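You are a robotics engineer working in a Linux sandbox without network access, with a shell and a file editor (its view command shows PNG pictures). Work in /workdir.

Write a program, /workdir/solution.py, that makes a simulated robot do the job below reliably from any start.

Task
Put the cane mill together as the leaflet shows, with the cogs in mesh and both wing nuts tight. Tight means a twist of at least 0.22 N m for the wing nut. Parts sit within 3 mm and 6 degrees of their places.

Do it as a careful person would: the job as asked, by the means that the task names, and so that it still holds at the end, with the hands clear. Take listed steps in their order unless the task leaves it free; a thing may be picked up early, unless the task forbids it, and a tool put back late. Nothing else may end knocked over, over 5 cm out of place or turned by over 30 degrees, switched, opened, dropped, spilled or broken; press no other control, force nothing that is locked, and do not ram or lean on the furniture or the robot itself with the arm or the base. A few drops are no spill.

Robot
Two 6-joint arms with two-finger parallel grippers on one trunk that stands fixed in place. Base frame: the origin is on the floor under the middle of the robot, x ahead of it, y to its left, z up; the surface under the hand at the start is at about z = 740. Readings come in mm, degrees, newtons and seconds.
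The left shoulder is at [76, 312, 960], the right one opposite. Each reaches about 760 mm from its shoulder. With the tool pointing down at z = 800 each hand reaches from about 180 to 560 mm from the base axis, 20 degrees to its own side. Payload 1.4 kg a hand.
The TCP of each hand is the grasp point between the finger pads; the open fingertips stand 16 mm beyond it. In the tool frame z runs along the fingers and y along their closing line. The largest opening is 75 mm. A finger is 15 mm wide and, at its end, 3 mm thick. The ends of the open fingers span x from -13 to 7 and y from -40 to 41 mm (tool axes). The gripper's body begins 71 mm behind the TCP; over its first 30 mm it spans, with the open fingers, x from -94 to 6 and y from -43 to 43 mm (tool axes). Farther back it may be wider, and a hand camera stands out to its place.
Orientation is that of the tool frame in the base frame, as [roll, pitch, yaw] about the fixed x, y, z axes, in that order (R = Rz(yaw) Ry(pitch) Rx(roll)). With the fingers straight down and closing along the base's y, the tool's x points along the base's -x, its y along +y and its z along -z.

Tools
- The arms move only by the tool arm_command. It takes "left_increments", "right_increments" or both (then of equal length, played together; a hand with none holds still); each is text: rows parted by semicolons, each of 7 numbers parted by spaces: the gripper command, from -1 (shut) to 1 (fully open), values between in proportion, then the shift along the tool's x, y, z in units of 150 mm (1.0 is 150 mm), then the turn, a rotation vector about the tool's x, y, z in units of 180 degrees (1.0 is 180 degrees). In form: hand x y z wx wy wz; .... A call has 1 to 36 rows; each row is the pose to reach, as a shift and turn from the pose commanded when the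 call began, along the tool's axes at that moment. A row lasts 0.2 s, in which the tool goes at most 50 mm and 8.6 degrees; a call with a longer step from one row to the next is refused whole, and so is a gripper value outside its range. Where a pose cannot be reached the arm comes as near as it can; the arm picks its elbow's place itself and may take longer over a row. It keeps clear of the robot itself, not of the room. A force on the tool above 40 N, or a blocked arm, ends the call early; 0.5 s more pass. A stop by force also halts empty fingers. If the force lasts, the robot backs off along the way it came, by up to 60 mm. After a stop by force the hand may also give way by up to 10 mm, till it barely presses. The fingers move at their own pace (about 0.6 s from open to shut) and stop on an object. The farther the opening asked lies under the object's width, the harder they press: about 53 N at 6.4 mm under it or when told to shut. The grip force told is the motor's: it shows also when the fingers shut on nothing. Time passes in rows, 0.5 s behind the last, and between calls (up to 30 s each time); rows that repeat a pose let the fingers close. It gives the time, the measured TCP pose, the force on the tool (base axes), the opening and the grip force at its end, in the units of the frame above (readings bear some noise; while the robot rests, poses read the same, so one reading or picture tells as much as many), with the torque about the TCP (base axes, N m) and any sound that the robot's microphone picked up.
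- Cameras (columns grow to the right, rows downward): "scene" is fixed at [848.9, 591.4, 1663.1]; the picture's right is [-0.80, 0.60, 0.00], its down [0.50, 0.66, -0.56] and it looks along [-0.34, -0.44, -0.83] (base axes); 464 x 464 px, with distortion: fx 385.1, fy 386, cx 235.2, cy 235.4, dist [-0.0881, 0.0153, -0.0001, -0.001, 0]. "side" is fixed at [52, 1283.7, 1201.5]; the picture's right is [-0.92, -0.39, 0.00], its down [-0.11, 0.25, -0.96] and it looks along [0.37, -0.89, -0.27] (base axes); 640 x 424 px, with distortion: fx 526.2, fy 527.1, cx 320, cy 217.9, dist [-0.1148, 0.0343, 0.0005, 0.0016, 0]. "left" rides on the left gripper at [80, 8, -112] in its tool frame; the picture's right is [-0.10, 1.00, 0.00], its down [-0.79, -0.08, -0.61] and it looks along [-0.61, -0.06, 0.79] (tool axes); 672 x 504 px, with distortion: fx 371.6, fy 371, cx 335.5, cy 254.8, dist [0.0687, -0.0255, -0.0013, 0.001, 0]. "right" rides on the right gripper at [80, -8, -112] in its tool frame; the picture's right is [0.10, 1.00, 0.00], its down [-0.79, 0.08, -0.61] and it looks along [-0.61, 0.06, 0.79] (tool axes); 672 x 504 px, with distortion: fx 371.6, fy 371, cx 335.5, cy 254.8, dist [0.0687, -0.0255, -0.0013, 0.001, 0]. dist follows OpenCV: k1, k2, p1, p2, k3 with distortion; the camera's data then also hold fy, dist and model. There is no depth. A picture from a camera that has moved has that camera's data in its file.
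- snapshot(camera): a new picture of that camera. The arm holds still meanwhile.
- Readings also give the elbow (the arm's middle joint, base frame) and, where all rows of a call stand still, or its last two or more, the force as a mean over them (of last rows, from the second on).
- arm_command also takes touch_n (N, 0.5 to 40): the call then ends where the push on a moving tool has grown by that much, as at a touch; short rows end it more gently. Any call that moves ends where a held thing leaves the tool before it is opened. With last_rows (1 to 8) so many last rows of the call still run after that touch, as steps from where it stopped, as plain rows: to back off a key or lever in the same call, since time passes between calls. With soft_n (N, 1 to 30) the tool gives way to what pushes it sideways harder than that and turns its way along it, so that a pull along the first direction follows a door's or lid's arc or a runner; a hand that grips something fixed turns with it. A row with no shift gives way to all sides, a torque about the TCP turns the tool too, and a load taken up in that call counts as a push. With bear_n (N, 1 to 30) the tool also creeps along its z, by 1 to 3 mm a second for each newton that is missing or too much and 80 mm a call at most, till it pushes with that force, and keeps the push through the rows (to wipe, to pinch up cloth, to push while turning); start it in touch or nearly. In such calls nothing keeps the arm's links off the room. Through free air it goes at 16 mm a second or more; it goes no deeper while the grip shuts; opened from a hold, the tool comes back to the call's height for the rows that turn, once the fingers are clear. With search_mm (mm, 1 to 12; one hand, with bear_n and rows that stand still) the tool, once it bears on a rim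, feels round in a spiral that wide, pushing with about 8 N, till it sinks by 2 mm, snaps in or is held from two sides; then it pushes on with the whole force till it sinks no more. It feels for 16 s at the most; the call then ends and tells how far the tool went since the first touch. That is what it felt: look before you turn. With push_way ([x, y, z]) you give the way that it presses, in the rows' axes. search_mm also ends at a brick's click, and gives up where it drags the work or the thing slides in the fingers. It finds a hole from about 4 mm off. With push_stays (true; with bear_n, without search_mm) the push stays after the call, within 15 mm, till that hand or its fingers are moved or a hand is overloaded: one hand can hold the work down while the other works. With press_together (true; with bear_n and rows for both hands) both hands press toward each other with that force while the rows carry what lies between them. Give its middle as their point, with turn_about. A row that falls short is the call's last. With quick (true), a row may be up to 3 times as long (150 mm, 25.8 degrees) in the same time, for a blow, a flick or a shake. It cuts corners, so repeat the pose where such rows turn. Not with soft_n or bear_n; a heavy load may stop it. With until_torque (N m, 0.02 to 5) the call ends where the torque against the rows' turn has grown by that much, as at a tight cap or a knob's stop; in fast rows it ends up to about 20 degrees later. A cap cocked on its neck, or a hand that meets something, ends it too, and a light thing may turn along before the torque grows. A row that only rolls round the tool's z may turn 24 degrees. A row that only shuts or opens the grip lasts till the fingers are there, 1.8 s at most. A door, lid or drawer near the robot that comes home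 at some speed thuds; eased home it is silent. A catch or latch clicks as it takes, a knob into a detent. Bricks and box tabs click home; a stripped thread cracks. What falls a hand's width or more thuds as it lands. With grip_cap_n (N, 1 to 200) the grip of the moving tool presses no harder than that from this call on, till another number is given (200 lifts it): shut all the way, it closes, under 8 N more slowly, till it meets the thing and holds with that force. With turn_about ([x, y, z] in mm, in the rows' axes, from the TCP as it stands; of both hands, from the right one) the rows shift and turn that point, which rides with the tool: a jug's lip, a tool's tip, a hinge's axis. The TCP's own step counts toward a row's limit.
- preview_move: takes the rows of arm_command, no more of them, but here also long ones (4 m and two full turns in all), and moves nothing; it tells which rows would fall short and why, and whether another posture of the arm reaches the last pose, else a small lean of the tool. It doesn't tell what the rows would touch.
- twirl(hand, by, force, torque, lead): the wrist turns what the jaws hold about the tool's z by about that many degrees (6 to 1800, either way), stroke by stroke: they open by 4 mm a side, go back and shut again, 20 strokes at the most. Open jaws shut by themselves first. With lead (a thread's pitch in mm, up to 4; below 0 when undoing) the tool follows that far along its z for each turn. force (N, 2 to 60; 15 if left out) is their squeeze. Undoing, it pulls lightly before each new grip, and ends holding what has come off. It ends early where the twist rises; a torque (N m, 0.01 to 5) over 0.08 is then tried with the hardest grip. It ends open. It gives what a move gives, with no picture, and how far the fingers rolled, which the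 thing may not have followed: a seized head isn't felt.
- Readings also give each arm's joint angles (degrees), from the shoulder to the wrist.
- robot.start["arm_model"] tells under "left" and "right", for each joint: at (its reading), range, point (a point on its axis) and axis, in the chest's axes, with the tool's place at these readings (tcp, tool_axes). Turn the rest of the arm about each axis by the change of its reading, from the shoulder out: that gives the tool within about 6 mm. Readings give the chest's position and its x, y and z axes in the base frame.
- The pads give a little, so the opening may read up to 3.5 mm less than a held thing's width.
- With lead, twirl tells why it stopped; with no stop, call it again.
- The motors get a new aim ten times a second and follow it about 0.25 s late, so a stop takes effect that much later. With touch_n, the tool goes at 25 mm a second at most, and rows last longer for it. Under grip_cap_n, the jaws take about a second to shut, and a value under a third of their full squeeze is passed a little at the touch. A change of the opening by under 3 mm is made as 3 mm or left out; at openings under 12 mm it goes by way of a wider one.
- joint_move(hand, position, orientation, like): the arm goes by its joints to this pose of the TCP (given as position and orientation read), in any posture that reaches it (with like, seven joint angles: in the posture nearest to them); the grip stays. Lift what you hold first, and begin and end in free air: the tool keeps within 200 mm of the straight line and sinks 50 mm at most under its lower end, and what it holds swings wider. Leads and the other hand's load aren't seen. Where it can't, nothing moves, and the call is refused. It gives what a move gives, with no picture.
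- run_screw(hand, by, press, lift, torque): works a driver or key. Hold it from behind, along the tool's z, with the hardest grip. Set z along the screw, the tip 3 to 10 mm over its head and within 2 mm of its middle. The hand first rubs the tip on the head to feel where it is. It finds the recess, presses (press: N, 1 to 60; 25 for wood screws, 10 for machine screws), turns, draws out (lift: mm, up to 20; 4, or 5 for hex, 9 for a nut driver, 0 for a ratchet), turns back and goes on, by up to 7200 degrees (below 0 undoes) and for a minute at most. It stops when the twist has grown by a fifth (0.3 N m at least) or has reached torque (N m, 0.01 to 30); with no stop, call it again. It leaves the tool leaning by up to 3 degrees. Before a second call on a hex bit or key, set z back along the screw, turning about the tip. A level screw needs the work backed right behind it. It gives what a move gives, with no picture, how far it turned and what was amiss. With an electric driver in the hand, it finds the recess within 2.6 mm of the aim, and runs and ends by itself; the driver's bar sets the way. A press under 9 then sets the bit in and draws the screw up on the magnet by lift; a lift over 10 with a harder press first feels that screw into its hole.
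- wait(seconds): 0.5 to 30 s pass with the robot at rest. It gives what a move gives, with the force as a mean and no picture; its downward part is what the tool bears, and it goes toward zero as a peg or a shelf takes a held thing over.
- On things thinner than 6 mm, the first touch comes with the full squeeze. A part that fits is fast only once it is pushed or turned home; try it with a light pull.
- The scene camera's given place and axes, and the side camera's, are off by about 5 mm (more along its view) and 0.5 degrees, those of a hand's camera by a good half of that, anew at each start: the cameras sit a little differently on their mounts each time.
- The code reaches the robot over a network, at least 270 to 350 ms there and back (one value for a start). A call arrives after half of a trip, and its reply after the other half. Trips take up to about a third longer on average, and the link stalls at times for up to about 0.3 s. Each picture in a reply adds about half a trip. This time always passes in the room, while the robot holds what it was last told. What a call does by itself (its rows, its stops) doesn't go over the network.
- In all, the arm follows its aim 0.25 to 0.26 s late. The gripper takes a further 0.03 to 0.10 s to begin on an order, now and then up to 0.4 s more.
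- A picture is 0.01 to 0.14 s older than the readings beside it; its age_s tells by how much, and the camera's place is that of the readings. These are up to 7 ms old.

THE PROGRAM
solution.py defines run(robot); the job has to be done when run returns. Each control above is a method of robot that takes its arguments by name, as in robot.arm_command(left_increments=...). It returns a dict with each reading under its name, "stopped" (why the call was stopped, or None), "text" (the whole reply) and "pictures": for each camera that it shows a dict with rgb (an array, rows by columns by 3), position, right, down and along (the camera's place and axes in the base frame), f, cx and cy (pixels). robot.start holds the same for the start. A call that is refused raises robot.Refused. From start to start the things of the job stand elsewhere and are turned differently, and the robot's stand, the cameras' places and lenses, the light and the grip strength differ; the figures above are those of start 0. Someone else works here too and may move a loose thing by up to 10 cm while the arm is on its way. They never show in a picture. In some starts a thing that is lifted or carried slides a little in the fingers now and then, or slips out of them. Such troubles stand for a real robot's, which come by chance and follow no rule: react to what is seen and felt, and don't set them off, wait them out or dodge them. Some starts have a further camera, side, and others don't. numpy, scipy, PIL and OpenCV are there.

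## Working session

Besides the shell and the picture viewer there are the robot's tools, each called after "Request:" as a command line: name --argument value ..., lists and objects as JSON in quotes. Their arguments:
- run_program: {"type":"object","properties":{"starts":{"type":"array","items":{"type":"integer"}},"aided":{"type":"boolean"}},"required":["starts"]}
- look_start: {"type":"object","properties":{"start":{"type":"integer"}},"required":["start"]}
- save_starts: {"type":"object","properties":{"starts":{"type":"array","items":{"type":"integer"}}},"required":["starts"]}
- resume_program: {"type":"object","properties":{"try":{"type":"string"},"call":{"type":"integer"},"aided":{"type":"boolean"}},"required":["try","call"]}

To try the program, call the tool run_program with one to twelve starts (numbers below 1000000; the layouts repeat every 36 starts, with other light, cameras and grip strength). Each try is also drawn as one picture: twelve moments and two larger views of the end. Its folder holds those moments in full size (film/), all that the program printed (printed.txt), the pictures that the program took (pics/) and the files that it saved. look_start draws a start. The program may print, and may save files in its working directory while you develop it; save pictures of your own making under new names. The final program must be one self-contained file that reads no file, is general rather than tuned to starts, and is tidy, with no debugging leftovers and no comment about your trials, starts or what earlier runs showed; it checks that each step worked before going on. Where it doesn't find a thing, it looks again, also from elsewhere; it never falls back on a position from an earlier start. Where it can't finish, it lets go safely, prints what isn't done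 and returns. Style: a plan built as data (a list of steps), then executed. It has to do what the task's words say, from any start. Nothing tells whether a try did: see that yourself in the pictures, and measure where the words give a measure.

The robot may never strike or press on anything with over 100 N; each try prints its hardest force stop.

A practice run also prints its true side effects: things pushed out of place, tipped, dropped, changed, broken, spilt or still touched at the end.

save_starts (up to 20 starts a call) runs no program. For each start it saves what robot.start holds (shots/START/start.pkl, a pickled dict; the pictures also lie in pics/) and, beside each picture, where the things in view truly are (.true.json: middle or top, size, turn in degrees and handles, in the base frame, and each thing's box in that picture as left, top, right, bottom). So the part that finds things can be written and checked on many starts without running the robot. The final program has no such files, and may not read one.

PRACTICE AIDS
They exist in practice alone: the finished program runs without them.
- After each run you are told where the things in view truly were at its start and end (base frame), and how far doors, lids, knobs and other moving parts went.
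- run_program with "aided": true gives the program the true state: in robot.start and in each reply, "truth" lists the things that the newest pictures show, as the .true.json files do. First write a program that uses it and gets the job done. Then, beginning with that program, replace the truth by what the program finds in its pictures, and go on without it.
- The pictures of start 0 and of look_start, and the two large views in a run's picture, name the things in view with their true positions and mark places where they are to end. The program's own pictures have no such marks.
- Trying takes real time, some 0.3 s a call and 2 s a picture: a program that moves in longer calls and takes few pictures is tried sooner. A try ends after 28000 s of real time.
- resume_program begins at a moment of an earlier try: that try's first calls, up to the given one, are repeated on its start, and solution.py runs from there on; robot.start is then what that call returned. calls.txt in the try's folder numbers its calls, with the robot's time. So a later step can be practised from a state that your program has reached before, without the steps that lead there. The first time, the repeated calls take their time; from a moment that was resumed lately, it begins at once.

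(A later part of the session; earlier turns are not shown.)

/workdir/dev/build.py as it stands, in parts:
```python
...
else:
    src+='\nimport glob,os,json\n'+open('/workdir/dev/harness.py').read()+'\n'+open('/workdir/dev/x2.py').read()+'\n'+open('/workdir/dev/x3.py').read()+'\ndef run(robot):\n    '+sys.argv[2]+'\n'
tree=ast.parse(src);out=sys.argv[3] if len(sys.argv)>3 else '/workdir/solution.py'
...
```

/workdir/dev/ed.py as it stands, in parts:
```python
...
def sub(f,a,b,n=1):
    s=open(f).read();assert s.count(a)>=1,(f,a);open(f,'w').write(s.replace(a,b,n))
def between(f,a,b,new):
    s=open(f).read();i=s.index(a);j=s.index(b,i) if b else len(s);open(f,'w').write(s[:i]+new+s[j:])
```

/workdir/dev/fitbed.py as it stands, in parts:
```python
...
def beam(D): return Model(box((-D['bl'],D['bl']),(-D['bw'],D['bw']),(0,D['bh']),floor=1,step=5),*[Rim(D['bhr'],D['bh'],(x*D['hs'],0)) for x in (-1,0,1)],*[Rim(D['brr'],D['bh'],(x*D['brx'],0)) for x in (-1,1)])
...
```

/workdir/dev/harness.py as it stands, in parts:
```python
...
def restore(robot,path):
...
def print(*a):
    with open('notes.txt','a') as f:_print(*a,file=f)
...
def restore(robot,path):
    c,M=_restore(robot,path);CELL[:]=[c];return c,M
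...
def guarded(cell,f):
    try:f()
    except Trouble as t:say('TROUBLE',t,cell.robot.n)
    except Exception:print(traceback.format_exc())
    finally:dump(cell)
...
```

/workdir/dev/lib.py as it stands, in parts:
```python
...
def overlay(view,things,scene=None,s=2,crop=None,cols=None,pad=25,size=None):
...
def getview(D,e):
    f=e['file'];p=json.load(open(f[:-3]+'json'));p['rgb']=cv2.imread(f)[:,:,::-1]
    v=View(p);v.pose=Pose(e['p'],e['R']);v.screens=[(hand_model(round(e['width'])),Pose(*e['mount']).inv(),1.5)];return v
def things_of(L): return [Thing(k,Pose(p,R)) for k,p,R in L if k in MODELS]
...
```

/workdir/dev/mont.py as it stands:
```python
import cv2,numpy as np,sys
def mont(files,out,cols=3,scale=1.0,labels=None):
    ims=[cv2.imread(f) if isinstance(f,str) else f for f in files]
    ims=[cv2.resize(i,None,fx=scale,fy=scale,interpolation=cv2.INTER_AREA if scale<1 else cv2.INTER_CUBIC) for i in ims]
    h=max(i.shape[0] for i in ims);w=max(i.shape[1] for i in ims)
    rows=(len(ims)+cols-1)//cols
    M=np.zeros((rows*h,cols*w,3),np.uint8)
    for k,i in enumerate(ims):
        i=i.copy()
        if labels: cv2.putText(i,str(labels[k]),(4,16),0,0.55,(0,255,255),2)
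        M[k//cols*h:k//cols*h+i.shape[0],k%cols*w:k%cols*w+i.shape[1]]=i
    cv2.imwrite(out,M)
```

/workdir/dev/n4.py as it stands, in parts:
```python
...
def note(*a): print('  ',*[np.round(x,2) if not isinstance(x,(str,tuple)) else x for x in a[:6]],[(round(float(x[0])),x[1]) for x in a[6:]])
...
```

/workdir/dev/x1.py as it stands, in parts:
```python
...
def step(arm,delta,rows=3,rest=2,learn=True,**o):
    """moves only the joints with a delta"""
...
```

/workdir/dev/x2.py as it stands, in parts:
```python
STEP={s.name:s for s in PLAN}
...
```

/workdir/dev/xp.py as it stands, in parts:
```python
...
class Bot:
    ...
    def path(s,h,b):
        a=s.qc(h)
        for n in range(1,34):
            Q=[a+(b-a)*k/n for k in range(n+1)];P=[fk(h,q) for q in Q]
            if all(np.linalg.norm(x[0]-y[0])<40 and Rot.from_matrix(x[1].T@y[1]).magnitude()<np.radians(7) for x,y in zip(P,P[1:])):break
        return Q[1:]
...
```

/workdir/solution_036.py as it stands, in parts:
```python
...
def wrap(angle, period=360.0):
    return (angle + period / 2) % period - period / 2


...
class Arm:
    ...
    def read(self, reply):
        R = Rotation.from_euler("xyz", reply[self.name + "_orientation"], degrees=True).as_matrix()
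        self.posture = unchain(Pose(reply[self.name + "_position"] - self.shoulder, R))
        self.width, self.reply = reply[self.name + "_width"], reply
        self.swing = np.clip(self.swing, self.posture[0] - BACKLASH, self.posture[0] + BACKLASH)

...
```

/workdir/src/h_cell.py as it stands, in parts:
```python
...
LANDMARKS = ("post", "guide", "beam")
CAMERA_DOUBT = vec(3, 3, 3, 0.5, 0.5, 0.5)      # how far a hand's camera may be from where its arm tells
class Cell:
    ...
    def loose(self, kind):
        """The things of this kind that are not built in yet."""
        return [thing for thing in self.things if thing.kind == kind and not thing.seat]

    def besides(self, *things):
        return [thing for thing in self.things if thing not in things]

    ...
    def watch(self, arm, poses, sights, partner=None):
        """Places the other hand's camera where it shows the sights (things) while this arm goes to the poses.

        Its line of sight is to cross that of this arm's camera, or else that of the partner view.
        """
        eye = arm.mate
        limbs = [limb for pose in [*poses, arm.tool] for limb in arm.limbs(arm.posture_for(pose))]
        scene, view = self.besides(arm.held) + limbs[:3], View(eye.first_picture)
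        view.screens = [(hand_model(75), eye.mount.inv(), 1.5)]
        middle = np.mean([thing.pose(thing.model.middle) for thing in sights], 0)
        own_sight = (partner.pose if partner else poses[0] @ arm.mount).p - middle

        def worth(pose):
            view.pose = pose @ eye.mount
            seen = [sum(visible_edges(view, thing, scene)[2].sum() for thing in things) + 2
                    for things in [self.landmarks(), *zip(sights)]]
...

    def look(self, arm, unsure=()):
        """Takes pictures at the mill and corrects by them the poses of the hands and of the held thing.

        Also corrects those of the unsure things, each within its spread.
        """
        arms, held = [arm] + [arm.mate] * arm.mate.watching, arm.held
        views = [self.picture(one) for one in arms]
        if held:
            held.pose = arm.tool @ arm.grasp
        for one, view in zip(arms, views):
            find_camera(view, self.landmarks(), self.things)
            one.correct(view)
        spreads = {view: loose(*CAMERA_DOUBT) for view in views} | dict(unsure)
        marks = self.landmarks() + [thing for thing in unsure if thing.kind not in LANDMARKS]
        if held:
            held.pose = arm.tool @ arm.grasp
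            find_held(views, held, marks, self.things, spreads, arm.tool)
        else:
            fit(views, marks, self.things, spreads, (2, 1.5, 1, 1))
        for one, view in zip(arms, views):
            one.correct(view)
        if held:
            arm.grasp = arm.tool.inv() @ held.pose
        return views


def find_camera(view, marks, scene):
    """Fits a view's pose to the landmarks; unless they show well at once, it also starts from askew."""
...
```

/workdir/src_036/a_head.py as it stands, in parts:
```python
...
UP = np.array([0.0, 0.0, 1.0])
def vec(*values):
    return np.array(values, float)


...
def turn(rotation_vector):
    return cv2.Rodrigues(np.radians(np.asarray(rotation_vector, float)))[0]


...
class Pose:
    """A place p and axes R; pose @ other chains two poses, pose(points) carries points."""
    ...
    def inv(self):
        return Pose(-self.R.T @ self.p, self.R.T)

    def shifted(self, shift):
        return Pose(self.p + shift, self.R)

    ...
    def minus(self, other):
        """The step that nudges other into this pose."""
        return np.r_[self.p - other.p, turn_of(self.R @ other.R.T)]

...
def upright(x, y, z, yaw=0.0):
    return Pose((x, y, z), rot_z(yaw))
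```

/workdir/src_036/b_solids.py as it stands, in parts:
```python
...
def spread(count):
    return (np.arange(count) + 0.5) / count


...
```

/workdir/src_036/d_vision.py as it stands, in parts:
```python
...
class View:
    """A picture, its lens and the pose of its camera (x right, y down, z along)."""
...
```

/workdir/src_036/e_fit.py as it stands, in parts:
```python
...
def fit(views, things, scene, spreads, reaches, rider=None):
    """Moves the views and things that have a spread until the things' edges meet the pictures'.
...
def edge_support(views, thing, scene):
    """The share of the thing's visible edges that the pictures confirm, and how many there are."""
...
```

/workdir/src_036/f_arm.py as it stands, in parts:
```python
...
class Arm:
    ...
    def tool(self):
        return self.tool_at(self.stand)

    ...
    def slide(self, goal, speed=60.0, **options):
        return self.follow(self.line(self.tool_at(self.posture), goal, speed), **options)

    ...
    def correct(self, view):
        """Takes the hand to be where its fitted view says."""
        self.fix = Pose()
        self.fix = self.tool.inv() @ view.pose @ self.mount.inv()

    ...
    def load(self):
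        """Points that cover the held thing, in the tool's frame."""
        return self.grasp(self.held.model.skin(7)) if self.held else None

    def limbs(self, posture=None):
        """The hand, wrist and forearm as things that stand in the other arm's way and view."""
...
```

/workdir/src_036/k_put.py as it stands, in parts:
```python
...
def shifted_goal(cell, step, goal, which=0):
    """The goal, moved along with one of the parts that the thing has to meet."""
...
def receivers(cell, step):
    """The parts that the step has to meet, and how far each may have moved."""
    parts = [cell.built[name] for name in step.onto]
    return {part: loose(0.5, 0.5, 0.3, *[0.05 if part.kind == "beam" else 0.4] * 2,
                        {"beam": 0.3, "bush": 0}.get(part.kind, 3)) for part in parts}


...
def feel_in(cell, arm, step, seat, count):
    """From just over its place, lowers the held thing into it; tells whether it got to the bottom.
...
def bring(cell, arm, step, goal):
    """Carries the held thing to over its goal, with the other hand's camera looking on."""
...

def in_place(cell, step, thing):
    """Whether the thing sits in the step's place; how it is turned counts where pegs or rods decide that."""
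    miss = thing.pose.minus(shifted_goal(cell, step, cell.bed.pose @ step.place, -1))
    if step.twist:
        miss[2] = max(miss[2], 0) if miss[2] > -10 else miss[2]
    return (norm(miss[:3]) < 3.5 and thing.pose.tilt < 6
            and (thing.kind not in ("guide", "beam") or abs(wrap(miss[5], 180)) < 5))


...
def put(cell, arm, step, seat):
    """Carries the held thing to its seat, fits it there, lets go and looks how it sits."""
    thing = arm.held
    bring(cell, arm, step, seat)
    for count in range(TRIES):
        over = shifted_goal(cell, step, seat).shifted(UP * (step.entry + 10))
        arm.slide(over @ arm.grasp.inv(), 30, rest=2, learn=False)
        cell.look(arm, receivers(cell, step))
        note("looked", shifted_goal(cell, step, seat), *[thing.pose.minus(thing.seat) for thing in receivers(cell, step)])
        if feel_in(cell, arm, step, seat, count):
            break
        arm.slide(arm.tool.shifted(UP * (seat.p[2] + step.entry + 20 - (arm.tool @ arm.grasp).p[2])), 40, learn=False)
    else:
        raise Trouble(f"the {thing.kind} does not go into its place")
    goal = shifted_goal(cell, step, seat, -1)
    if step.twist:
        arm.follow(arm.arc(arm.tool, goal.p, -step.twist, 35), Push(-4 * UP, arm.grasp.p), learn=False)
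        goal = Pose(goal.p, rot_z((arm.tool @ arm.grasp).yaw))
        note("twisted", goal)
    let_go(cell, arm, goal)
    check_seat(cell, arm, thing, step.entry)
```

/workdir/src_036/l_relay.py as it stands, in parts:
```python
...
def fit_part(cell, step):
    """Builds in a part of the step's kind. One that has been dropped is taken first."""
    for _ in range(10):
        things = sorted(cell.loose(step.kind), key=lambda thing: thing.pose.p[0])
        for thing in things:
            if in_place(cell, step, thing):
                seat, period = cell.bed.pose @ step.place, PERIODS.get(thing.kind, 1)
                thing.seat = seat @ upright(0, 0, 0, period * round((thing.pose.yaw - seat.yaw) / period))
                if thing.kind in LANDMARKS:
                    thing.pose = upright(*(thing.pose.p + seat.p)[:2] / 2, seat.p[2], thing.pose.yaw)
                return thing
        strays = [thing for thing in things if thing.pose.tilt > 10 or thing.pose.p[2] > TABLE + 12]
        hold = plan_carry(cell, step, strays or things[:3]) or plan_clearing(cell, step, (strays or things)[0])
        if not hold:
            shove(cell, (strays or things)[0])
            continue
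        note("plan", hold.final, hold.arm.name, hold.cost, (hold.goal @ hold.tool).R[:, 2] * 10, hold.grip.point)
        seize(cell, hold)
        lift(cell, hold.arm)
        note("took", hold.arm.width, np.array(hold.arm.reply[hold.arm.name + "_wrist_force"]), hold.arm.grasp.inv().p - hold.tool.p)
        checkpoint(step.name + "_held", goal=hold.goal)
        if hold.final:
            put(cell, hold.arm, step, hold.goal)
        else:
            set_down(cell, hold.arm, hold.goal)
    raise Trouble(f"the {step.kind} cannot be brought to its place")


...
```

```bash
cd /workdir/dev; python3 - <<'E'
from ed import *
sub('src/h_cell.py',"scene, view = self.besides(arm.held) + limbs[:3], View(eye.first_picture)","scene, view = self.besides(arm.held) + limbs[:3] + sights * bool(partner), View(eye.first_picture)")
sub('src/h_cell.py','''    def look(self, arm, unsure=()):
        """Takes pictures at the mill and corrects by them the poses of the hands and of the held thing.

        Also corrects those of the unsure things, each within its spread.
        """''','''    def look(self, arm, unsure=(), earlier=()):
        """Takes pictures at the mill and corrects by them the poses of the hands and of the held thing.

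        Also corrects those of the unsure things, each within its spread. Earlier views of the same state count too.
        """''')
sub('src/h_cell.py','''            one.correct(view)
        spreads = {view''','''            one.correct(view)
        views += earlier
        spreads = {view''')
sub('src/k_put.py','''def in_place(cell, step, thing):''','''def look_over(cell, arm, step, seat):
    """Holds the thing close over its seat and looks how it stands to that.

    The beam hides the mill from the camera of its own hand, so the other one looks from two sides.
    """
    over = shifted_goal(cell, step, seat).shifted(UP * (step.entry + 10))
    arm.slide(over @ arm.grasp.inv(), 30, rest=2, learn=False)
    first = cell.look(arm, receivers(cell, step))[1:]
    note("looked", shifted_goal(cell, step, seat), *[thing.pose.minus(thing.seat) for thing in receivers(cell, step)])
    if step.kind == "beam" and first:
        cell.watch(arm, [seat @ arm.grasp.inv()], [arm.held], *first)
        cell.look(arm, earlier=first)
        note("twice", seat)


def in_place(cell, step, thing):''')
between('src/k_put.py','''        over = shifted_goal(cell, step, seat).shifted(UP * (step.entry + 10))
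        arm.slide(over @ arm.grasp.inv(), 30, rest=2, learn=False)
        cell.look(arm, receivers(cell, step))
''','        if feel_in(','        look_over(cell, arm, step, seat)\n')
E
cat >> x3.py <<'E'

def beam_test(robot,run,modes):
    """fits the beam again and again, each time with one try from a fresh approach"""
    cell,_=restore(robot,f'/workdir/runs/{run}/cp_guide.pkl');G=globals();rng=np.random.default_rng(3)
    class Enough(Exception):pass
    def put2(cell,arm,step,seat):
        res=[]
        for mode in modes:
            note('MODE',mode)
            arm.fix=Pose(rng.normal(0,1.2,3),turn(rng.normal(0,.3,3)))
            arm.slide(seat.shifted(UP*70)@arm.grasp.inv(),40,rest=2,learn=False) if res else None
            bring(cell,arm,step,seat)
            look_over(cell,arm,step if mode else step._replace(kind='guide'),seat)
            ok=feel_in(cell,arm,step,seat,0);res.append((mode,bool(ok)));note('RESULT',mode,bool(ok),round(time.time()-T0))
            arm.slide(arm.tool.shifted(UP*(seat.p[2]+step.entry+20-(arm.tool@arm.grasp).p[2])),40,learn=False)
        print(res);raise Enough
    G['put']=put2
    def work():
        try:fit_part(cell,STEP['beam'])
        except Enough:pass
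    guarded(cell,work)
E
cd /workdir/dev; git diff --no-index ../src_036 ../src | head -120; python3 b1.py 032_start171 031_start135 | cut -c1-150; python3 build.py dev "beam_test(robot,{171:'032_start171',135:'031_start135',113:'031_start113'}[start_no()],[1,1,0,1,1,0,1,1])"; python3 -c "
import pickle
for r in ('032_start171','031_start135','031_start113'):print(r,pickle.load(open(f'/workdir/runs/{r}/cp_guide.pkl','rb'))['call'])"
```

```text
beam [538.7  52.5 856. ] [-4.7  0.  27.3]
032_start171 left 0 [-221.8  -73.1   32.4] dist 236 cross None rods [6, 6] [39, 100, 54, 38, 292] 1.0
032_start171 left 1 [ -47.6 -228.6   32.4] dist 236 cross 59 rods [2, 4] [44, 40, 0, 60, 308] 0.9
032_start171 left 2 [-221.8  -73.1   32.4] dist 236 cross 59 rods [6, 6] [39, 100, 54, 38, 292] 0.9
032_start171 left 3 [ -47.6 -228.6   32.4] dist 236 cross 59 rods [2, 4] [44, 40, 0, 60, 308] 0.8
beam [537.2  83.9 856. ] [18.6  0.   8.2]
031_start135 left 0 [-256.6  -96.8   44.5] dist 278 cross None rods [6, 6] [44, 60, 108, 44, 278] 0.7
031_start135 left 1 [ -44.4 -270.6   44.5] dist 278 cross 59 rods [0, 3] [44, 0, 28, 50, 305] 0.7
031_start135 left 2 [-256.6  -96.8   44.5] dist 278 cross 59 rods [6, 6] [44, 60, 108, 44, 278] 0.7
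031_start135 left 3 [ -44.4 -270.6   44.5] dist 278 cross 59 rods [0, 3] [44, 0, 28, 50, 305] 0.7
2736 lines
032_start171 358
031_start135 332
031_start113 332
bash: git: command not found
```

```bash
cd /workdir/dev; python3 - <<'E'
from ed import *
sub('src/k_put.py',"cell.watch(arm, [seat @ arm.grasp.inv()], [arm.held], *first)","cell.watch(arm, [arm.tool, seat @ arm.grasp.inv()], [arm.held], *first)")
E
cd /workdir/dev; python3 build.py dev "beam_test(robot,{171:'032_start171',135:'031_start135',113:'031_start113'}.get(start_no(),'032_start171'),[1,1,0,1,1,0,1,1])"
```

```text
2736 lines
```

Request:
resume_program --try "032_start171" --call 358

```text
start 171: the program ran to its end; ended at 1336 s after 173 calls; force stops 0; side effects: yd mill beam is still touched; picture: runs/037_start171/film.png
truly, at the start (base frame, mm): brass bush middle [487.0, 355.0, 749.0], turned -97.0 degrees; brass bush middle [683.0, 344.0, 749.0], turned -63.0 degrees; brass bush middle [571.0, 367.0, 749.0], turned -118.0 degrees; brass bush middle [418.0, 421.0, 749.0], turned -95.0 degrees; brass bush middle [567.0, 439.0, 749.0], turned -84.0 degrees; brass bush middle [501.0, 420.0, 749.0], turned -81.0 degrees; long drive roller middle [501.0, 270.0, 819.0], turned -79.0 degrees; side roller middle [414.0, 253.0, 803.0], turned -79.0 degrees; side roller middle [587.0, 287.0, 803.0], turned -79.0 degrees; mill post middle [435.0, 484.0, 781.0], turned -114.0 degrees; mill post middle [616.0, 479.0, 781.0], turned -99.0 degrees; green top beam middle [549.0, -152.0, 749.0], turned 4.0 degrees; cane guide middle [713.0, -347.0, 771.0], turned -63.0 degrees; juice strainer middle [484.0, -346.0, 752.0], turned -69.0 degrees; red crank middle [588.0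, -253.0, 761.0], turned 15.0 degrees; crank grip middle [631.0, -434.0, 763.0], turned -85.0 degrees
truly, at the end (base frame, mm): brass bush middle [519.0, 40.0, 773.0], turned -136.0 degrees; brass bush middle [683.0, 344.0, 749.0], turned -63.0 degrees; brass bush middle [571.0, 367.0, 749.0], turned -118.0 degrees; brass bush middle [418.0, 421.0, 749.0], turned -95.0 degrees; brass bush middle [520.0, -12.0, 773.0], turned -126.0 degrees; long drive roller middle [519.0, 40.0, 840.0], turned -88.0 degrees; side roller middle [519.0, -11.0, 824.0], turned -107.0 degrees; side roller middle [519.0, 93.0, 824.0], turned -79.0 degrees; mill post middle [520.0, -72.0, 815.0], turned -179.0 degrees; mill post middle [520.0, 152.0, 815.0], turned -89.0 degrees; green top beam middle [517.0, 40.0, 914.0], turned 90.0 degrees; cane guide middle [476.0, 14.0, 805.0], turned -90.0 degrees; juice strainer middle [466.0, 86.0, 776.0], turned -12.0 degrees; red crank middle [588.0, -253.0, 761.0], turned 15.0 degrees; crank grip middle [631.0, -434.0, 763.0], turned -85.0 degrees; wing nut middle [427.0, -259.0, 750.0], turned -121.0 degrees
```

```bash
cd /workdir/runs; d=$(ls -d 037*); cat $d/notes.txt | grep -v " slide" | cut -c1-130
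```

```text
    358 919 plan False right 22.7 [-0.1  3.4 -9.4] 0.0 0.0 11.0
    362 931 far 0.8 [ 573.4 -138.9  736.4]
    364 935 near 0.7 [ 573.9 -138.7  736.5]
    371 949 took 43.7 [ 0.2  0.3 -5.5] [-0.7  0.  -1.1]
    375 967 down [-0.6 -2.3 -0.2] [-0.4  0.3  0.1] F [-0.6 -0.8 -1.1]
    378 971 rests True [-1.8 -0.1  0.1  0.5  0.1  0.1]
    378 971 plan True left 17.4 [ 0.2 -7.1 -7.1] 15.0 0.0 11.0
    382 987 far 0.7 [368.5  37.9 739.7]
    384 990 near 0.6 [368.4  37.9 739.7]
    390 1003 took 44.1 [ 0.  -0.6 -6. ] [ 0.5 -0.   0.9]
    390 1003 MODE 1
    394 1014 staged [-1.1  0.9 81.2] [0.4 0.6 0.5] F [-5.7  0.5 -6. ]
    398 1021 looked [-1.1  1.7 44.2] [0.2 0.3 0.1] F [ 4.2 -0.6 -4.3]
    401 1029 twice [-1.2  0.4 44.6] [0.2 0.1 0.1] F [ 4.2 -0.6 -4.3]
    403 1038 aimed 0.0 [ 0.3  1.2 45.4] [ 0.4 -0.4 -0. ] F [-0.2  0.5 -4.6]
    404 1040 sunk [-0.2 -0.6 31.3] [-1.2  0.2 -0.1] F [-1.2  0.8 -3.1]
    405 1042 pressed [-0.2 -0.9 29.7] [-1.3  0.2 -0.1] F [-0.5  0.5  2.4]
    405 1042 RESULT 1 False 1069
    406 1044 MODE 1
    413 1061 staged [-0.1  1.3 79.9] [-0.4  0.   0.2] F [-5.7  1.3 -6.5]
    417 1068 looked [-2.   0.2 37.1] [-0.7  0.3  0.1] F [ 5.4 -1.1 -4.7]
    420 1076 twice [-2.3 -0.7 37.4] [-0.7  0.2 -0.1] F [ 5.4 -1.1 -4.7]
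    422 1084 aimed 0.0 [ 0.3  0.9 39.5] [-0.5 -0.6 -0.1] F [ 0.8 -0.2 -4.2]
    423 1086 sunk [ 0.1 -0.  30.8] [-1.4 -0.3 -0.2] F [-5.7  0.4 -4.1]
    424 1088 pressed [ 0.1 -0.6 28.6] [-1.7 -0.5 -0.2] F [-2.3  0.9 -0.3]
    424 1088 RESULT 1 False 1131
    425 1090 MODE 0
    432 1107 staged [ 0.  -0.  75.2] [-0.7 -0.   0.1] F [ 4.4  0.2 -3. ]
    436 1113 looked [-1.6  1.1 38.2] [-0.5 -0.1  0.3] F [ 5.4 -0.2 -3.6]
    438 1121 aimed 0.0 [ 0.4  0.8 39.2] [-0.4 -0.7 -0. ] F [ 0.   0.1 -4.5]
    439 1124 sunk [ 0.1  0.2 30.4] [-1.3 -0.4 -0.1] F [-2.3  0.  -4. ]
    440 1125 pressed [-0.2 -0.4 28.2] [-1.4 -0.3 -0.1] F [0.2 1.  0.8]
    440 1125 RESULT 0 False 1200
    441 1128 MODE 1
    446 1133 staged [ 0.7  3.7 81.8] [0.2 0.1 0.4] F [ 4.4 -0.9 -3.4]
    450 1140 looked [-1.3 -0.6 37.6] [-1.6  0.5  0. ] F [ 5.5 -0.8 -3.8]
    453 1149 twice [-3.  -2.7 38.2] [-1.5  0.3 -0.2] F [ 5.5 -0.8 -3.8]
    456 1160 aimed 0.0 [ 0.2  0.9 40.9] [-0.7 -0.7 -0. ] F [ 1.3 -0.5 -4.6]
    457 1162 sunk [ 0.1  0.1 31.3] [-1.8 -0.4  0. ] F [-2.5 -0.2 -3.7]
    458 1164 pressed [-0.8 -0.5 29. ] [-2.  -0.1  0. ] F [-0.9  0.9  2.8]
    458 1164 RESULT 1 False 1266
    459 1166 MODE 1
    466 1183 staged [ 0.4  0.9 82.8] [0.  0.3 0.2] F [ 5.1 -0.5 -3. ]
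    470 1190 looked [-1.   2.7 36.8] [-1.3  1.   0. ] F [ 5.1 -0.5 -4.1]
    473 1198 twice [-1.6  0.4 37.3] [-1.3  0.9 -0.2] F [ 5.1 -0.5 -4.1]
    475 1206 aimed 0.0 [ 0.   0.9 38.6] [-1.4  0.3 -0.1] F [-0.1  0.2 -4.5]
    476 1209 sunk [-0.3 -0.3 29.9] [-2.3  0.6 -0.1] F [-1.9 -0.3 -4.1]
    477 1211 pressed [-0.6 -0.6 28.8] [-2.4  0.7 -0. ] F [-0.1  0.2  1.8]
    477 1211 RESULT 1 False 1355
    478 1213 MODE 0
    485 1230 staged [-0.4  1.2 80. ] [ 0.3 -0.1  0.1] F [ 4.6 -0.4 -3.3]
    489 1236 looked [-2.2 -0.4 40.6] [-0.3  0.1 -0. ] F [ 3.1  0.2 -4.1]
    491 1244 aimed 0.0 [ 0.4  2.  42.2] [ 0.2 -0.7 -0.1] F [ 1.4 -0.6 -4.9]
    492 1247 sunk [ 0.   0.9 33.3] [-0.8 -0.4 -0.1] F [-1.2  0.  -3.3]
    493 1249 pressed [-0.4  0.2 28.8] [-1.2 -0.2 -0.1] F [ 0.1  1.3 -0.2]
    493 1249 RESULT 0 False 1425
    494 1250 MODE 1
    499 1256 staged [ 1.3  2.5 74.3] [-0.6  0.2  0.1] F [ 6.  -0.5 -3.4]
    503 1263 looked [-0.5 -0.1 43.7] [-0.6  0.3 -0.2] F [ 5. -1. -4.]
    506 1271 twice [-2.2 -2.5 44.2] [-0.8 -0.  -0.3] F [ 5. -1. -4.]
    509 1283 aimed 0.0 [ 1.   2.1 45.8] [-0.  -1.  -0.1] F [-0.5  0.5 -4.8]
    510 1285 sunk [ 0.4  0.6 31.7] [-1.5 -0.5 -0. ] F [-2.6 -0.3 -4.3]
    511 1287 pressed [-0.5 -0.1 29. ] [-1.8 -0.2  0.1] F [-1.1  0.1  1. ]
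    511 1287 RESULT 1 False 1499
    512 1289 MODE 1
    519 1306 staged [ 0.2  0.2 78.2] [-0.1  0.4 -0.1] F [ 4.5 -1.5 -3.3]
    523 1313 looked [-1.1  1.7 42.3] [-0.1  0.2  0.1] F [ 5.3 -0.2 -4.2]
    526 1321 twice [-1.6  0.2 42.8] [-0.1 -0.  -0. ] F [ 5.3 -0.2 -4.2]
    528 1330 aimed 0.0 [ 0.4  1.9 44.8] [ 0.2 -0.6 -0.1] F [-2.1 -0.4 -4.9]
    529 1332 sunk [-0.1  0.7 34.2] [-0.9 -0.2 -0.1] F [-1.5  0.1 -3.9]
    530 1334 pressed [-0.9 -0.4 30. ] [-1.4  0.1 -0. ] F [-0.7  0.9  1.9]
    530 1334 RESULT 1 False 1591
[(1, False), (1, False), (0, False), (1, False), (1, False), (0, False), (1, False), (1, False)]
real 1594 cpu 56 MB 266
```

```bash
cd /workdir/dev; cat > b2.py <<'E'
from lib import *
D=load('037_start171');B=Pose(*D['bed']);np.set_printoptions(precision=2)
print('bed',B.p,B.yaw,B.R[:,2])
T=things_of(D['things'])
for t in T:
    if t.kind in('beam','post','guide','drive roller'):q=B.inv()@t.pose;print(t.kind,q.p,q.yaw,q.tilt)
for e in D['moves'][-7:]:print(e['call'],e['arm'],e['caller'][-2:],B.inv()(e['tool']),e['q'])
ims=[]
for c in (522,523,525,526):
    e=min(D['views'],key=lambda e:abs(e['call']-c));v=getview(D,e);TT=things_of(e['things'] or [])
    ims.append(overlay(v,TT,s=700/672))
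cv2.imwrite('m0.png',np.vstack([np.hstack(ims[:2]),np.hstack(ims[2:])]))
E
python3 b2.py; grep -n slide ../runs/037_start171/notes.txt | tail -4
```

```text
bed [538.68  52.49 774.  ] -88.28570077737993 [0. 0. 1.]
drive roller [-0.89 -0.23 -7.34] 91.4503905310744 0.6494905383176586
post [-111.9     0.18   -0.25] 89.2397062005087 0.0
post [111.36   1.61  -3.61] 0.13677964860436878 0.0
beam [ -1.58   0.16 124.78] 179.9506159393011 0.09347602544502415
guide [ 25.58 -43.4    0.  ] 1.0451287401289466 0.0
521 left ['slide', 'follow'] [-21.25  -0.49 142.1 ] [-17.22  48.66  55.25  61.04  45.32  67.44]
524 right ['travel', 'follow'] [114.42 -28.94 203.51] [ 18.17  34.57  66.26  56.28 -36.66 -49.13]
527 left ['feel_in', 'aim'] [-21.93   0.89 143.66] [-17.16  48.69  55.1   60.85  45.76  67.47]
528 left ['feel_in', 'aim'] [-21.53   1.86 144.19] [-17.06  48.7   55.03  60.59  45.78  67.24]
529 left ['feel_in', 'sink'] [-21.9    0.97 133.74] [-17.06  49.97  54.86  60.77  45.75  67.34]
530 left ['feel_in', 'press'] [-22.58   0.03 129.56] [-17.05  50.25  55.15  60.71  45.6   67.29]
531 left ['slide', 'follow'] [-22.5   -1.06 147.98] [-17.25  50.7   50.08  65.9   45.69  67.42]
78:    506 1271 slide 0.5 0.6 0.5 0.5
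85:    519 1306 slide 0.7
87:    523 1313 slide 0.6 0.5 0.5 0.2
89:    526 1321 slide 0.6 0.6 0.5 0.1
```

View /workdir/dev/m0.png

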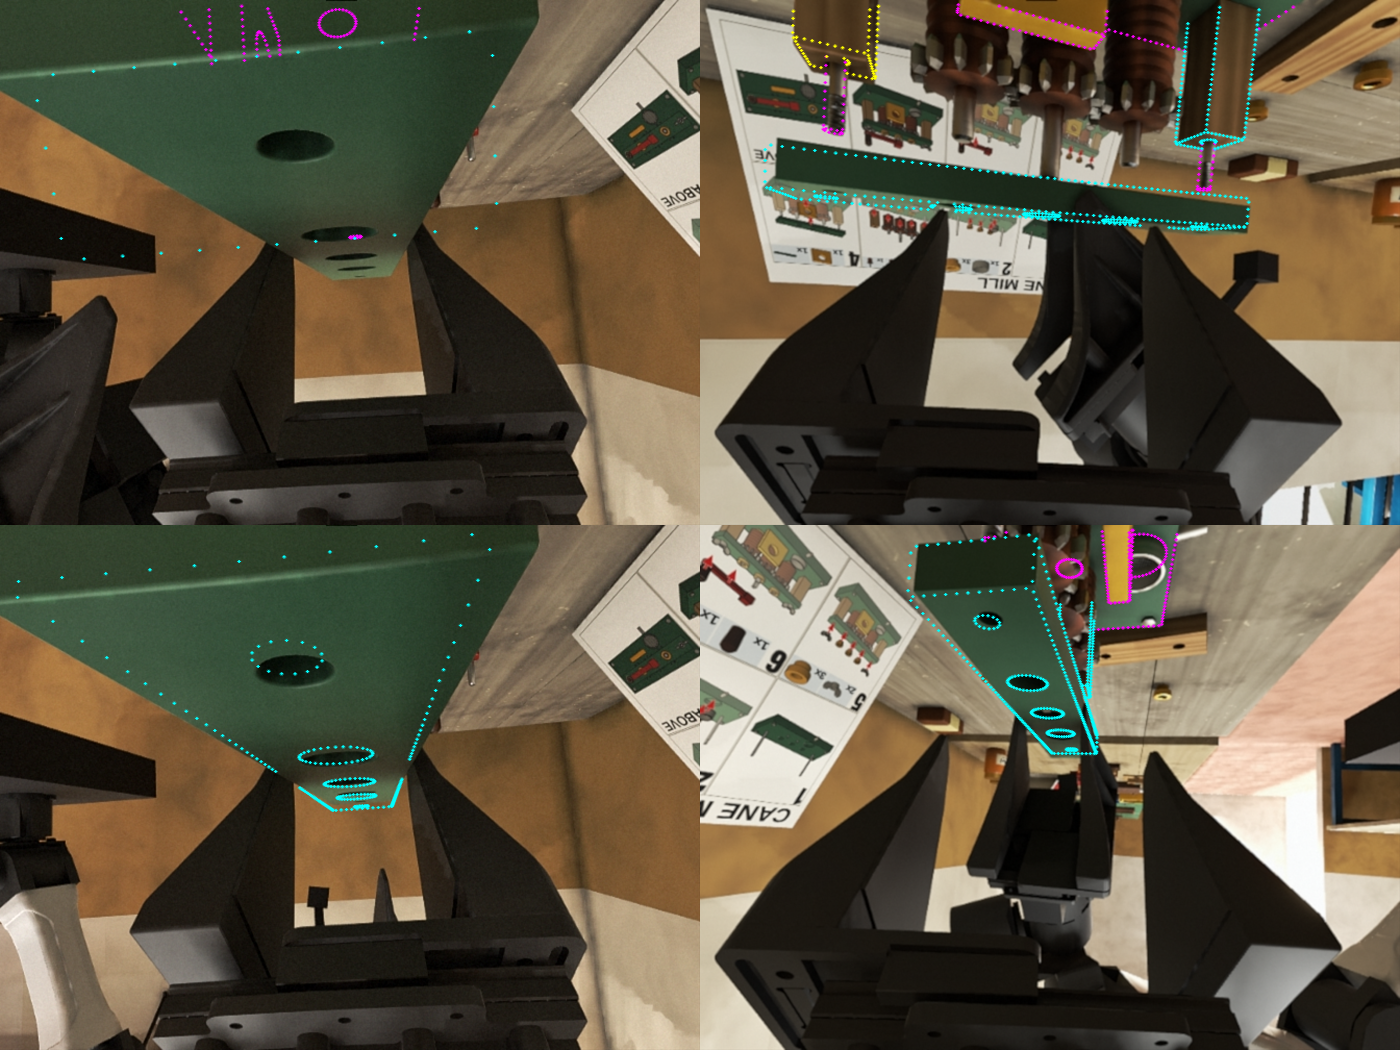

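```bash
cd /workdir/dev; sed -n 2255,2304p ../solution_036.py; grep -n "^RODS\|^HOLES\|^PEGS" ../solution_036.py; cat > b3.py <<'E'
from lib import *
np.set_printoptions(precision=1)
for f in sorted(glob.glob('/workdir/runs/0[23][1289]_*/cp_guide.pkl')):
    S=pickle.load(open(f,'rb'));T=S['things'];P=lambda t:Pose(*t['pose'][1:]);B=P(T[0])
    try:L=open(os.path.dirname(f)+'/notes.txt').read().split(' beam\n',1)[1].split('wing nut\n')[0].count('looked')
    except Exception:L=None
    print(f.split('/')[-2],'tries',L,*[f"{k[:7]} {(B.inv()@P(T[S['built'][k]])).p} {wrap((B.inv()@P(T[S['built'][k]])).yaw,90):.1f}" for k in('left post','right post','guide') if k in S['built']])
E
python3 b3.py
```

```text
def find_turn(views, thing, scene, spins):
    """Fits a thing that may have turned about its axis by one of these angles; returns how well it shows."""
    start, found = thing.pose, []
    for spin in spins:
        thing.pose = start @ upright(0, 0, 0, spin)
        fit(views, [thing], scene, {thing: loose(0.6, 0.6, 1, 0, 0, 8)}, (6, 4, 3, 2, 1.5, 1))
        found.append((edge_support(views, thing, scene)[0] - 0.0005 * abs(spin), thing.pose))
        if found[-1][0] > 0.6:
            break
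    support, thing.pose = best_of(found)
    return support


def square_up(cell, step):
    """Looks how a part that is built in is turned, and turns it till it stands as the leaflet shows."""
    thing, riders = cell.built[step.onto[0]], [cell.built[name] for name in step.onto[1:]]
    seat, period = cell.bed.pose @ step.place, PERIODS[step.kind]
    spins = sorted(range(-min(period // 2, 60), min(period // 2, 60) + 1, 3 if period > 180 else 15), key=abs)
    rocking = (-step.rock, step.rock) if step.rock else ()
    for count, swing in enumerate((0, 30, -30, 15, -15, 0)):
        before = thing.pose
        view = cell.face(cell.arms[step.hands[0]], thing.pose(thing.model.middle), 230, 20, swing)
        support = find_turn([view], thing, cell.besides(*riders), spins)
        angle = wrap(seat.yaw - thing.pose.yaw, period)
        if support < 0.3:
            thing.pose = before
            continue
        for rider in riders:
            rider.pose = thing.pose @ before.inv() @ rider.pose
        if not rocking and abs(angle) < (3 if step.kind == "post" else 1.4 + 0.6 * count):
            return thing
        hold = cheapest(Planner(cell, thing, step).hold(arm, thing.pose, thing.pose) for arm in cell.arms.values())
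        if not hold:
            break
        arm = hold.arm
        seize(cell, hold)
        for beyond in (*rocking, 0):
            angle = wrap(seat.yaw + beyond - (arm.tool @ arm.grasp).yaw, period)
            arm.follow(arm.arc(arm.tool, thing.pose.p, angle, 15), learn=False)
        rocking = ()
        let_go(cell, arm, Pose(thing.pose.p, rot_z((arm.tool @ arm.grasp).yaw)))
    raise Trouble(f"the {step.kind} does not stand square")


# ---------------------------------------------------------------------- tightening a wing nut
# The hand cannot stand upright over a rod. It leans and goes round the rod, stroke by stroke.

SWEEP, THREAD = 130.0, 1.25             # degrees of the longest stroke; mm per turn
NUT_GAPE, NUT_SQUEEZE = 58.0, 16.0      # the light grip gives way if the nut seats in a quick stroke
WING_PLAY = 23.0                        # degrees that the wings can turn between fingers that hold the hub
277:HOLES, RODS, PEGS, RECESS = (-52, 0, 52), (-112, 112), ((3, -44), (49, -44)), (-46, -54)
028_start15 tries 1 left po [-112.4    1.2   -0.2] -2.3 right p [111.1   0.1  -0.7] -0.0 guide [ 25.7 -43.5   0. ] 0.6
028_start21 tries 3 left po [-112.4    0.3   -0.5] -0.5 right p [111.6   1.6  -0.9] 0.3 guide [ 26.  -43.6   0. ] 1.0
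028_start28 tries 1 left po [-112.4   -0.1   -0.4] -2.3 right p [111.3  -0.2  -0.8] -0.4 guide [ 25.3 -43.7   0. ] 1.0
028_start49 tries 1 left po [-112.5    0.7   -0.2] -1.8 right p [111.8   0.9  -0.5] 2.4 guide [ 25.9 -43.4   0. ] 1.3
028_start59 tries 1 left po [-112.4    0.2   -0.3] -1.9 right p [111.5   0.4  -0.4] 0.5 guide [ 25.9 -43.6   0. ] 0.4
028_start66 tries 2 left po [-112.4    0.5   -0.3] -1.5 right p [111.7   0.9  -0.9] -0.0 guide [ 25.2 -44.1   0. ] 1.2
031_start113 tries 12 left po [-112.4   -0.2   -0.2] -2.6 right p [111.8   0.8  -0.9] 0.6 guide [ 26.5 -43.5   0. ] 1.9
031_start114 tries 0 left po [-111.9    0.1   -0.5] -0.3 right p [111.9   0.6  -0.5] 1.6 guide [ 25.8 -43.7   0. ] -0.1
031_start124 tries 1 left po [-112.3    0.4   -0.1] -0.3 right p [111.6   0.2  -0.3] 1.7 guide [ 25.8 -43.6   0. ] 0.5
031_start125 tries 1 left po [-112.     0.1   -0.4] 0.1 right p [111.7   0.4  -0.4] 1.7 guide [ 26.3 -43.6   0. ] 0.2
031_start126 tries 1 left po [-112.3   -0.3   -0.1] -1.6 right p [111.6   0.5  -0.5] 1.8 guide [ 26.  -43.5   0. ] 0.4
031_start127 tries None left po [-112.5    0.4   -0.5] -1.5 right p [111.4   0.2  -0.5] 2.3
031_start134 tries 2 left po [-112.6    0.5   -0.3] -2.7 right p [112.1  -0.   -0.5] 0.4 guide [ 25.9 -43.5   0. ] 1.1
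031_start135 tries 84 left po [-112.3    0.6   -0.4] -0.9 right p [111.1   0.4  -0.9] 1.1 guide [ 25.7 -43.2   0. ] 0.2
032_start149 tries 1 left po [-112.5   -0.2   -0.1] -2.0 right p [111.8   0.9  -0.7] 0.1 guide [ 26.  -43.7   0. ] 0.0
032_start160 tries 1 left po [-112.3    0.6   -0.2] -0.6 right p [111.6   0.6  -0.6] 2.9 guide [ 26.1 -43.5   0. ] -0.4
032_start163 tries 1 left po [-112.3    1.3   -0.4] -1.4 right p [111.7   0.2  -0.4] 2.1 guide [ 26.  -43.7   0. ] 0.3
032_start171 tries 16 left po [-111.9    0.2   -0.3] -0.8 right p [111.4   1.6  -3.6] 0.1 guide [ 25.6 -43.4   0. ] 1.0
```

```bash
cd /workdir/dev; cat > b4.py <<'E'
from lib import *
D=load('037_start171');B=Pose(*D['bed']);np.set_printoptions(precision=2)
def trial(calls,pin,free=False):
    T=things_of(D['things']);beam=[t for t in T if t.kind=='beam'][0];marks=[t for t in T if t.kind in('bed','post','guide')];p0=beam.pose
    for t in marks[1:]:
        q=B.inv()@t.pose
        if pin and t.kind=='post':
            seat=vec(112*np.sign(q.p[0]),0,0);t.pose=B@upright(*((1-pin)*q.p+pin*seat)[:2],0,q.yaw)
    V=[getview(D,min(D['views'],key=lambda e:abs(e['call']-c))) for c in calls]
    for v in V:find_camera(v,marks,T)
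    for _ in range(2):
        sp={v:loose(*CAMERA_DOUBT) for v in V}|{beam:loose(1.2,.5,1.2,.3,1.5,1)}
        if free:sp|={t:loose(.5,.5,0,0,0,2) for t in marks[1:]}
        fit(V,marks+[beam],T,sp,(4,3,3,2,2,1.5,1,1,1),beam)
    d=beam.pose.minus(p0);print(calls,pin,free,d[:3]@B.R,d[3:]@B.R,[[round(edge_support([v],t,T)[0],2) for t in marks+[beam]] for v in V[1:]])
for calls in ((525,523),(525,526),(525,526,523)):
    for pin,free in((0,0),(.5,0),(1,0),(1,1)):trial(calls,pin,free)
E
python3 b4.py
```

```text
(525, 523) 0 0 [ 0.39  1.39 -0.45] [-0.12  0.19  0.1 ] [[np.float64(0.36), np.float64(0.47), np.float64(0.32), np.float64(0.7), np.float64(0.59)]]
(525, 523) 0.5 0 [ 0.56 -0.04  0.35] [ 0.19 -0.05  0.09] [[np.float64(0.33), np.float64(0.43), np.float64(0.56), np.float64(0.79), np.float64(0.59)]]
(525, 523) 1 0 [ 1.   -0.28  0.5 ] [-0.04  0.   -0.  ] [[np.float64(0.38), np.float64(0.45), np.float64(0.57), np.float64(0.78), np.float64(0.59)]]
(525, 523) 1 1 [ 1.42 -0.16  0.63] [-0.13 -0.01 -0.18] [[np.float64(0.5), np.float64(0.52), np.float64(0.59), np.float64(0.89), np.float64(0.58)]]
(525, 526) 0 0 [ 0.46 -0.6   1.1 ] [ 0.01 -0.11  0.11] [[np.float64(0.71), np.float64(0.53), 0.0, np.float64(0.47), np.float64(0.56)]]
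(525, 526) 0.5 0 [ 0.53 -0.69  1.22] [ 0.08 -0.1   0.14] [[np.float64(0.71), np.float64(0.55), 0.0, np.float64(0.47), np.float64(0.56)]]
(525, 526) 1 0 [ 0.43 -0.75  1.18] [ 0.11 -0.1   0.17] [[np.float64(0.71), np.float64(0.55), 0.0, np.float64(0.47), np.float64(0.56)]]
(525, 526) 1 1 [1.67 0.11 1.77] [-0.28 -0.17 -0.05] [[np.float64(0.71), np.float64(0.62), 0.0, np.float64(0.74), np.float64(0.56)]]
(525, 526, 523) 0 0 [-0.01 -0.03  0.04] [ 0.06 -0.03  0.02] [[np.float64(0.7), np.float64(0.52), 0.0, np.float64(0.45), np.float64(0.56)], [np.float64(0.32), np.float64(0.45), np.float64(0.31), np.float64(0.77), np.float64(0.58)]]
(525, 526, 523) 0.5 0 [ 0.46 -0.3   0.43] [ 0.11 -0.05  0.01] [[np.float64(0.71), np.float64(0.52), 0.0, np.float64(0.45), np.float64(0.56)], [np.float64(0.32), np.float64(0.43), np.float64(0.56), np.float64(0.79), np.float64(0.59)]]
(525, 526, 523) 1 0 [ 0.89 -0.37  0.57] [-0.02  0.   -0.01] [[np.float64(0.71), np.float64(0.51), 0.0, np.float64(0.44), np.float64(0.56)], [np.float64(0.37), np.float64(0.45), np.float64(0.57), np.float64(0.78), np.float64(0.59)]]
(525, 526, 523) 1 1 [1.53 0.07 0.74] [-0.15  0.05 -0.01] [[np.float64(0.69), np.float64(0.52), 0.0, np.float64(0.7), np.float64(0.56)], [np.float64(0.49), np.float64(0.53), np.float64(0.6), np.float64(0.88), np.float64(0.58)]]
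```

```bash
cd /workdir/dev; python3 - <<'E'
from ed import *
between('src/k_put.py','def look_over(','def in_place(','''def look_over(cell, arm, step, seat, again):
    """Holds the thing close over its seat and looks how it stands to that.

    The beam hides the mill from the camera of its own hand, so after a miss the other one looks from two sides.
    """
    over = shifted_goal(cell, step, seat).shifted(UP * (step.entry + 10))
    arm.slide(over @ arm.grasp.inv(), 30, rest=2, learn=False)
    first = cell.look(arm, receivers(cell, step))[1:]
    note("looked", shifted_goal(cell, step, seat), *[thing.pose.minus(thing.seat) for thing in receivers(cell, step)])
    if again and first and step.kind == "beam":
        cell.watch(arm, [arm.tool, seat @ arm.grasp.inv()], [arm.held], *first)
        cell.look(arm, earlier=first)
        note("twice", seat)


def settle(thing):
    """Takes a landmark to stand flat on its seat, and only half as far from the middle of it as it seems."""
    if thing.kind in LANDMARKS:
        thing.pose = upright(*(thing.pose.p + thing.seat.p)[:2] / 2, thing.seat.p[2], thing.pose.yaw)


''')
sub('src/k_put.py','look_over(cell, arm, step, seat)\n','look_over(cell, arm, step, seat, count > 0)\n')
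sub('src/l_relay.py','''                if thing.kind in LANDMARKS:
                    thing.pose = upright(*(thing.pose.p + seat.p)[:2] / 2, seat.p[2], thing.pose.yaw)
''','''                settle(thing)
''')
sub('src/l_relay.py','''            continue
        for rider in riders:''','''            continue
        settle(thing)
        for rider in riders:''')
sub('dev/x3.py',"look_over(cell,arm,step if mode else step._replace(kind='guide'),seat)","look_over(cell,arm,step,seat,mode)")
sub('dev/x3.py',"    class Enough(Exception):pass\n    def put2(cell,arm,step,seat):\n        res=[]","    class Enough(Exception):pass\n    for k in ('left post','right post'):settle(cell.built[k])\n    def put2(cell,arm,step,seat):\n        res=[]")
sub('dev/x3.py',"            arm.slide(seat.shifted(UP*70)@arm.grasp.inv(),40,rest=2,learn=False) if res else None\n            bring(cell,arm,step,seat)\n","            if not res:bring(cell,arm,step,seat)\n")
sub('dev/x3.py',"            arm.fix=Pose(rng.normal(0,1.2,3),turn(rng.normal(0,.3,3)))\n","")
sub('dev/x3.py',"ok=feel_in(cell,arm,step,seat,0);","ok=feel_in(cell,arm,step,seat,len(res));")
sub('dev/x3.py',"note('RESULT',mode,bool(ok),round(time.time()-T0))\n","note('RESULT',mode,bool(ok),round(time.time()-T0))\n            if ok or time.time()-T0>300:break\n")
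E
cd /workdir/dev; diff ../src_036/l_relay.py ../src/l_relay.py; grep -n "\.seat = \|\.seat=" ../src/*.py; python3 build.py dev "beam_test(robot,'032_start171',[0,1,1,1,1])"
```

```text
86,87c86
<                 if thing.kind in LANDMARKS:
<                     thing.pose = upright(*(thing.pose.p + seat.p)[:2] / 2, seat.p[2], thing.pose.yaw)
---
>                 settle(thing)
146a146
>         settle(thing)
../src/d_vision.py:131:        self.seat = None        # once it is built in, the pose that it should have
../src/l_relay.py:85:                thing.seat = seat @ upright(0, 0, 0, period * round((thing.pose.yaw - seat.yaw) / period))
../src/l_relay.py:110:    roller.seat = Pose(roller.seat.p, rot_z(roller.pose.yaw))
../src/l_relay.py:112:    crank.seat = cell.bed.pose @ step.place
2742 lines
```

Request:
resume_program --try "032_start171" --call 358

```text
start 171: the program ran to its end; ended at 1038 s after 47 calls; force stops 0; side effects: yd mill beam is still touched; picture: runs/038_start171/film.png
truly, at the start (base frame, mm): brass bush middle [487.0, 355.0, 749.0], turned -97.0 degrees; brass bush middle [683.0, 344.0, 749.0], turned -63.0 degrees; brass bush middle [571.0, 367.0, 749.0], turned -118.0 degrees; brass bush middle [418.0, 421.0, 749.0], turned -95.0 degrees; brass bush middle [567.0, 439.0, 749.0], turned -84.0 degrees; brass bush middle [501.0, 420.0, 749.0], turned -81.0 degrees; long drive roller middle [501.0, 270.0, 819.0], turned -79.0 degrees; side roller middle [414.0, 253.0, 803.0], turned -79.0 degrees; side roller middle [587.0, 287.0, 803.0], turned -79.0 degrees; mill post middle [435.0, 484.0, 781.0], turned -114.0 degrees; mill post middle [616.0, 479.0, 781.0], turned -99.0 degrees; green top beam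 middle [549.0, -152.0, 749.0], turned 4.0 degrees; cane guide middle [713.0, -347.0, 771.0], turned -63.0 degrees; juice strainer middle [484.0, -346.0, 752.0], turned -69.0 degrees; red crank middle [588.0, -253.0, 761.0], turned 15.0 degrees; crank grip middle [631.0, -434.0, 763.0], turned -85.0 degrees
truly, at the end (base frame, mm): brass bush middle [683.0, 344.0, 749.0], turned -63.0 degrees; brass bush middle [571.0, 367.0, 749.0], turned -118.0 degrees; brass bush middle [418.0, 421.0, 749.0], turned -95.0 degrees; long drive roller middle [519.0, 40.0, 840.0], turned -88.0 degrees; side roller middle [519.0, -11.0, 824.0], turned -107.0 degrees; side roller middle [519.0, 93.0, 824.0], turned -79.0 degrees; mill post middle [520.0, -73.0, 815.0], turned -179.0 degrees; mill post middle [520.0, 152.0, 815.0], turned -90.0 degrees; green top beam middle [520.0, 41.0, 865.0], turned 90.0 degrees; cane guide middle [476.0, 14.0, 805.0], turned -90.0 degrees; juice strainer middle [466.0, 86.0, 776.0], turned -12.0 degrees; red crank middle [588.0, -253.0, 761.0], turned 15.0 degrees; crank grip middle [631.0, -434.0, 763.0], turned -85.0 degrees; wing nut middle [427.0, -259.0, 750.0], turned -121.0 degrees; wing nut middle [482.0, -432.0, 750.0], turned -116.0 degrees; roller holder middle [500.0, 270.0, 751.0], turned 11.0 degrees
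```

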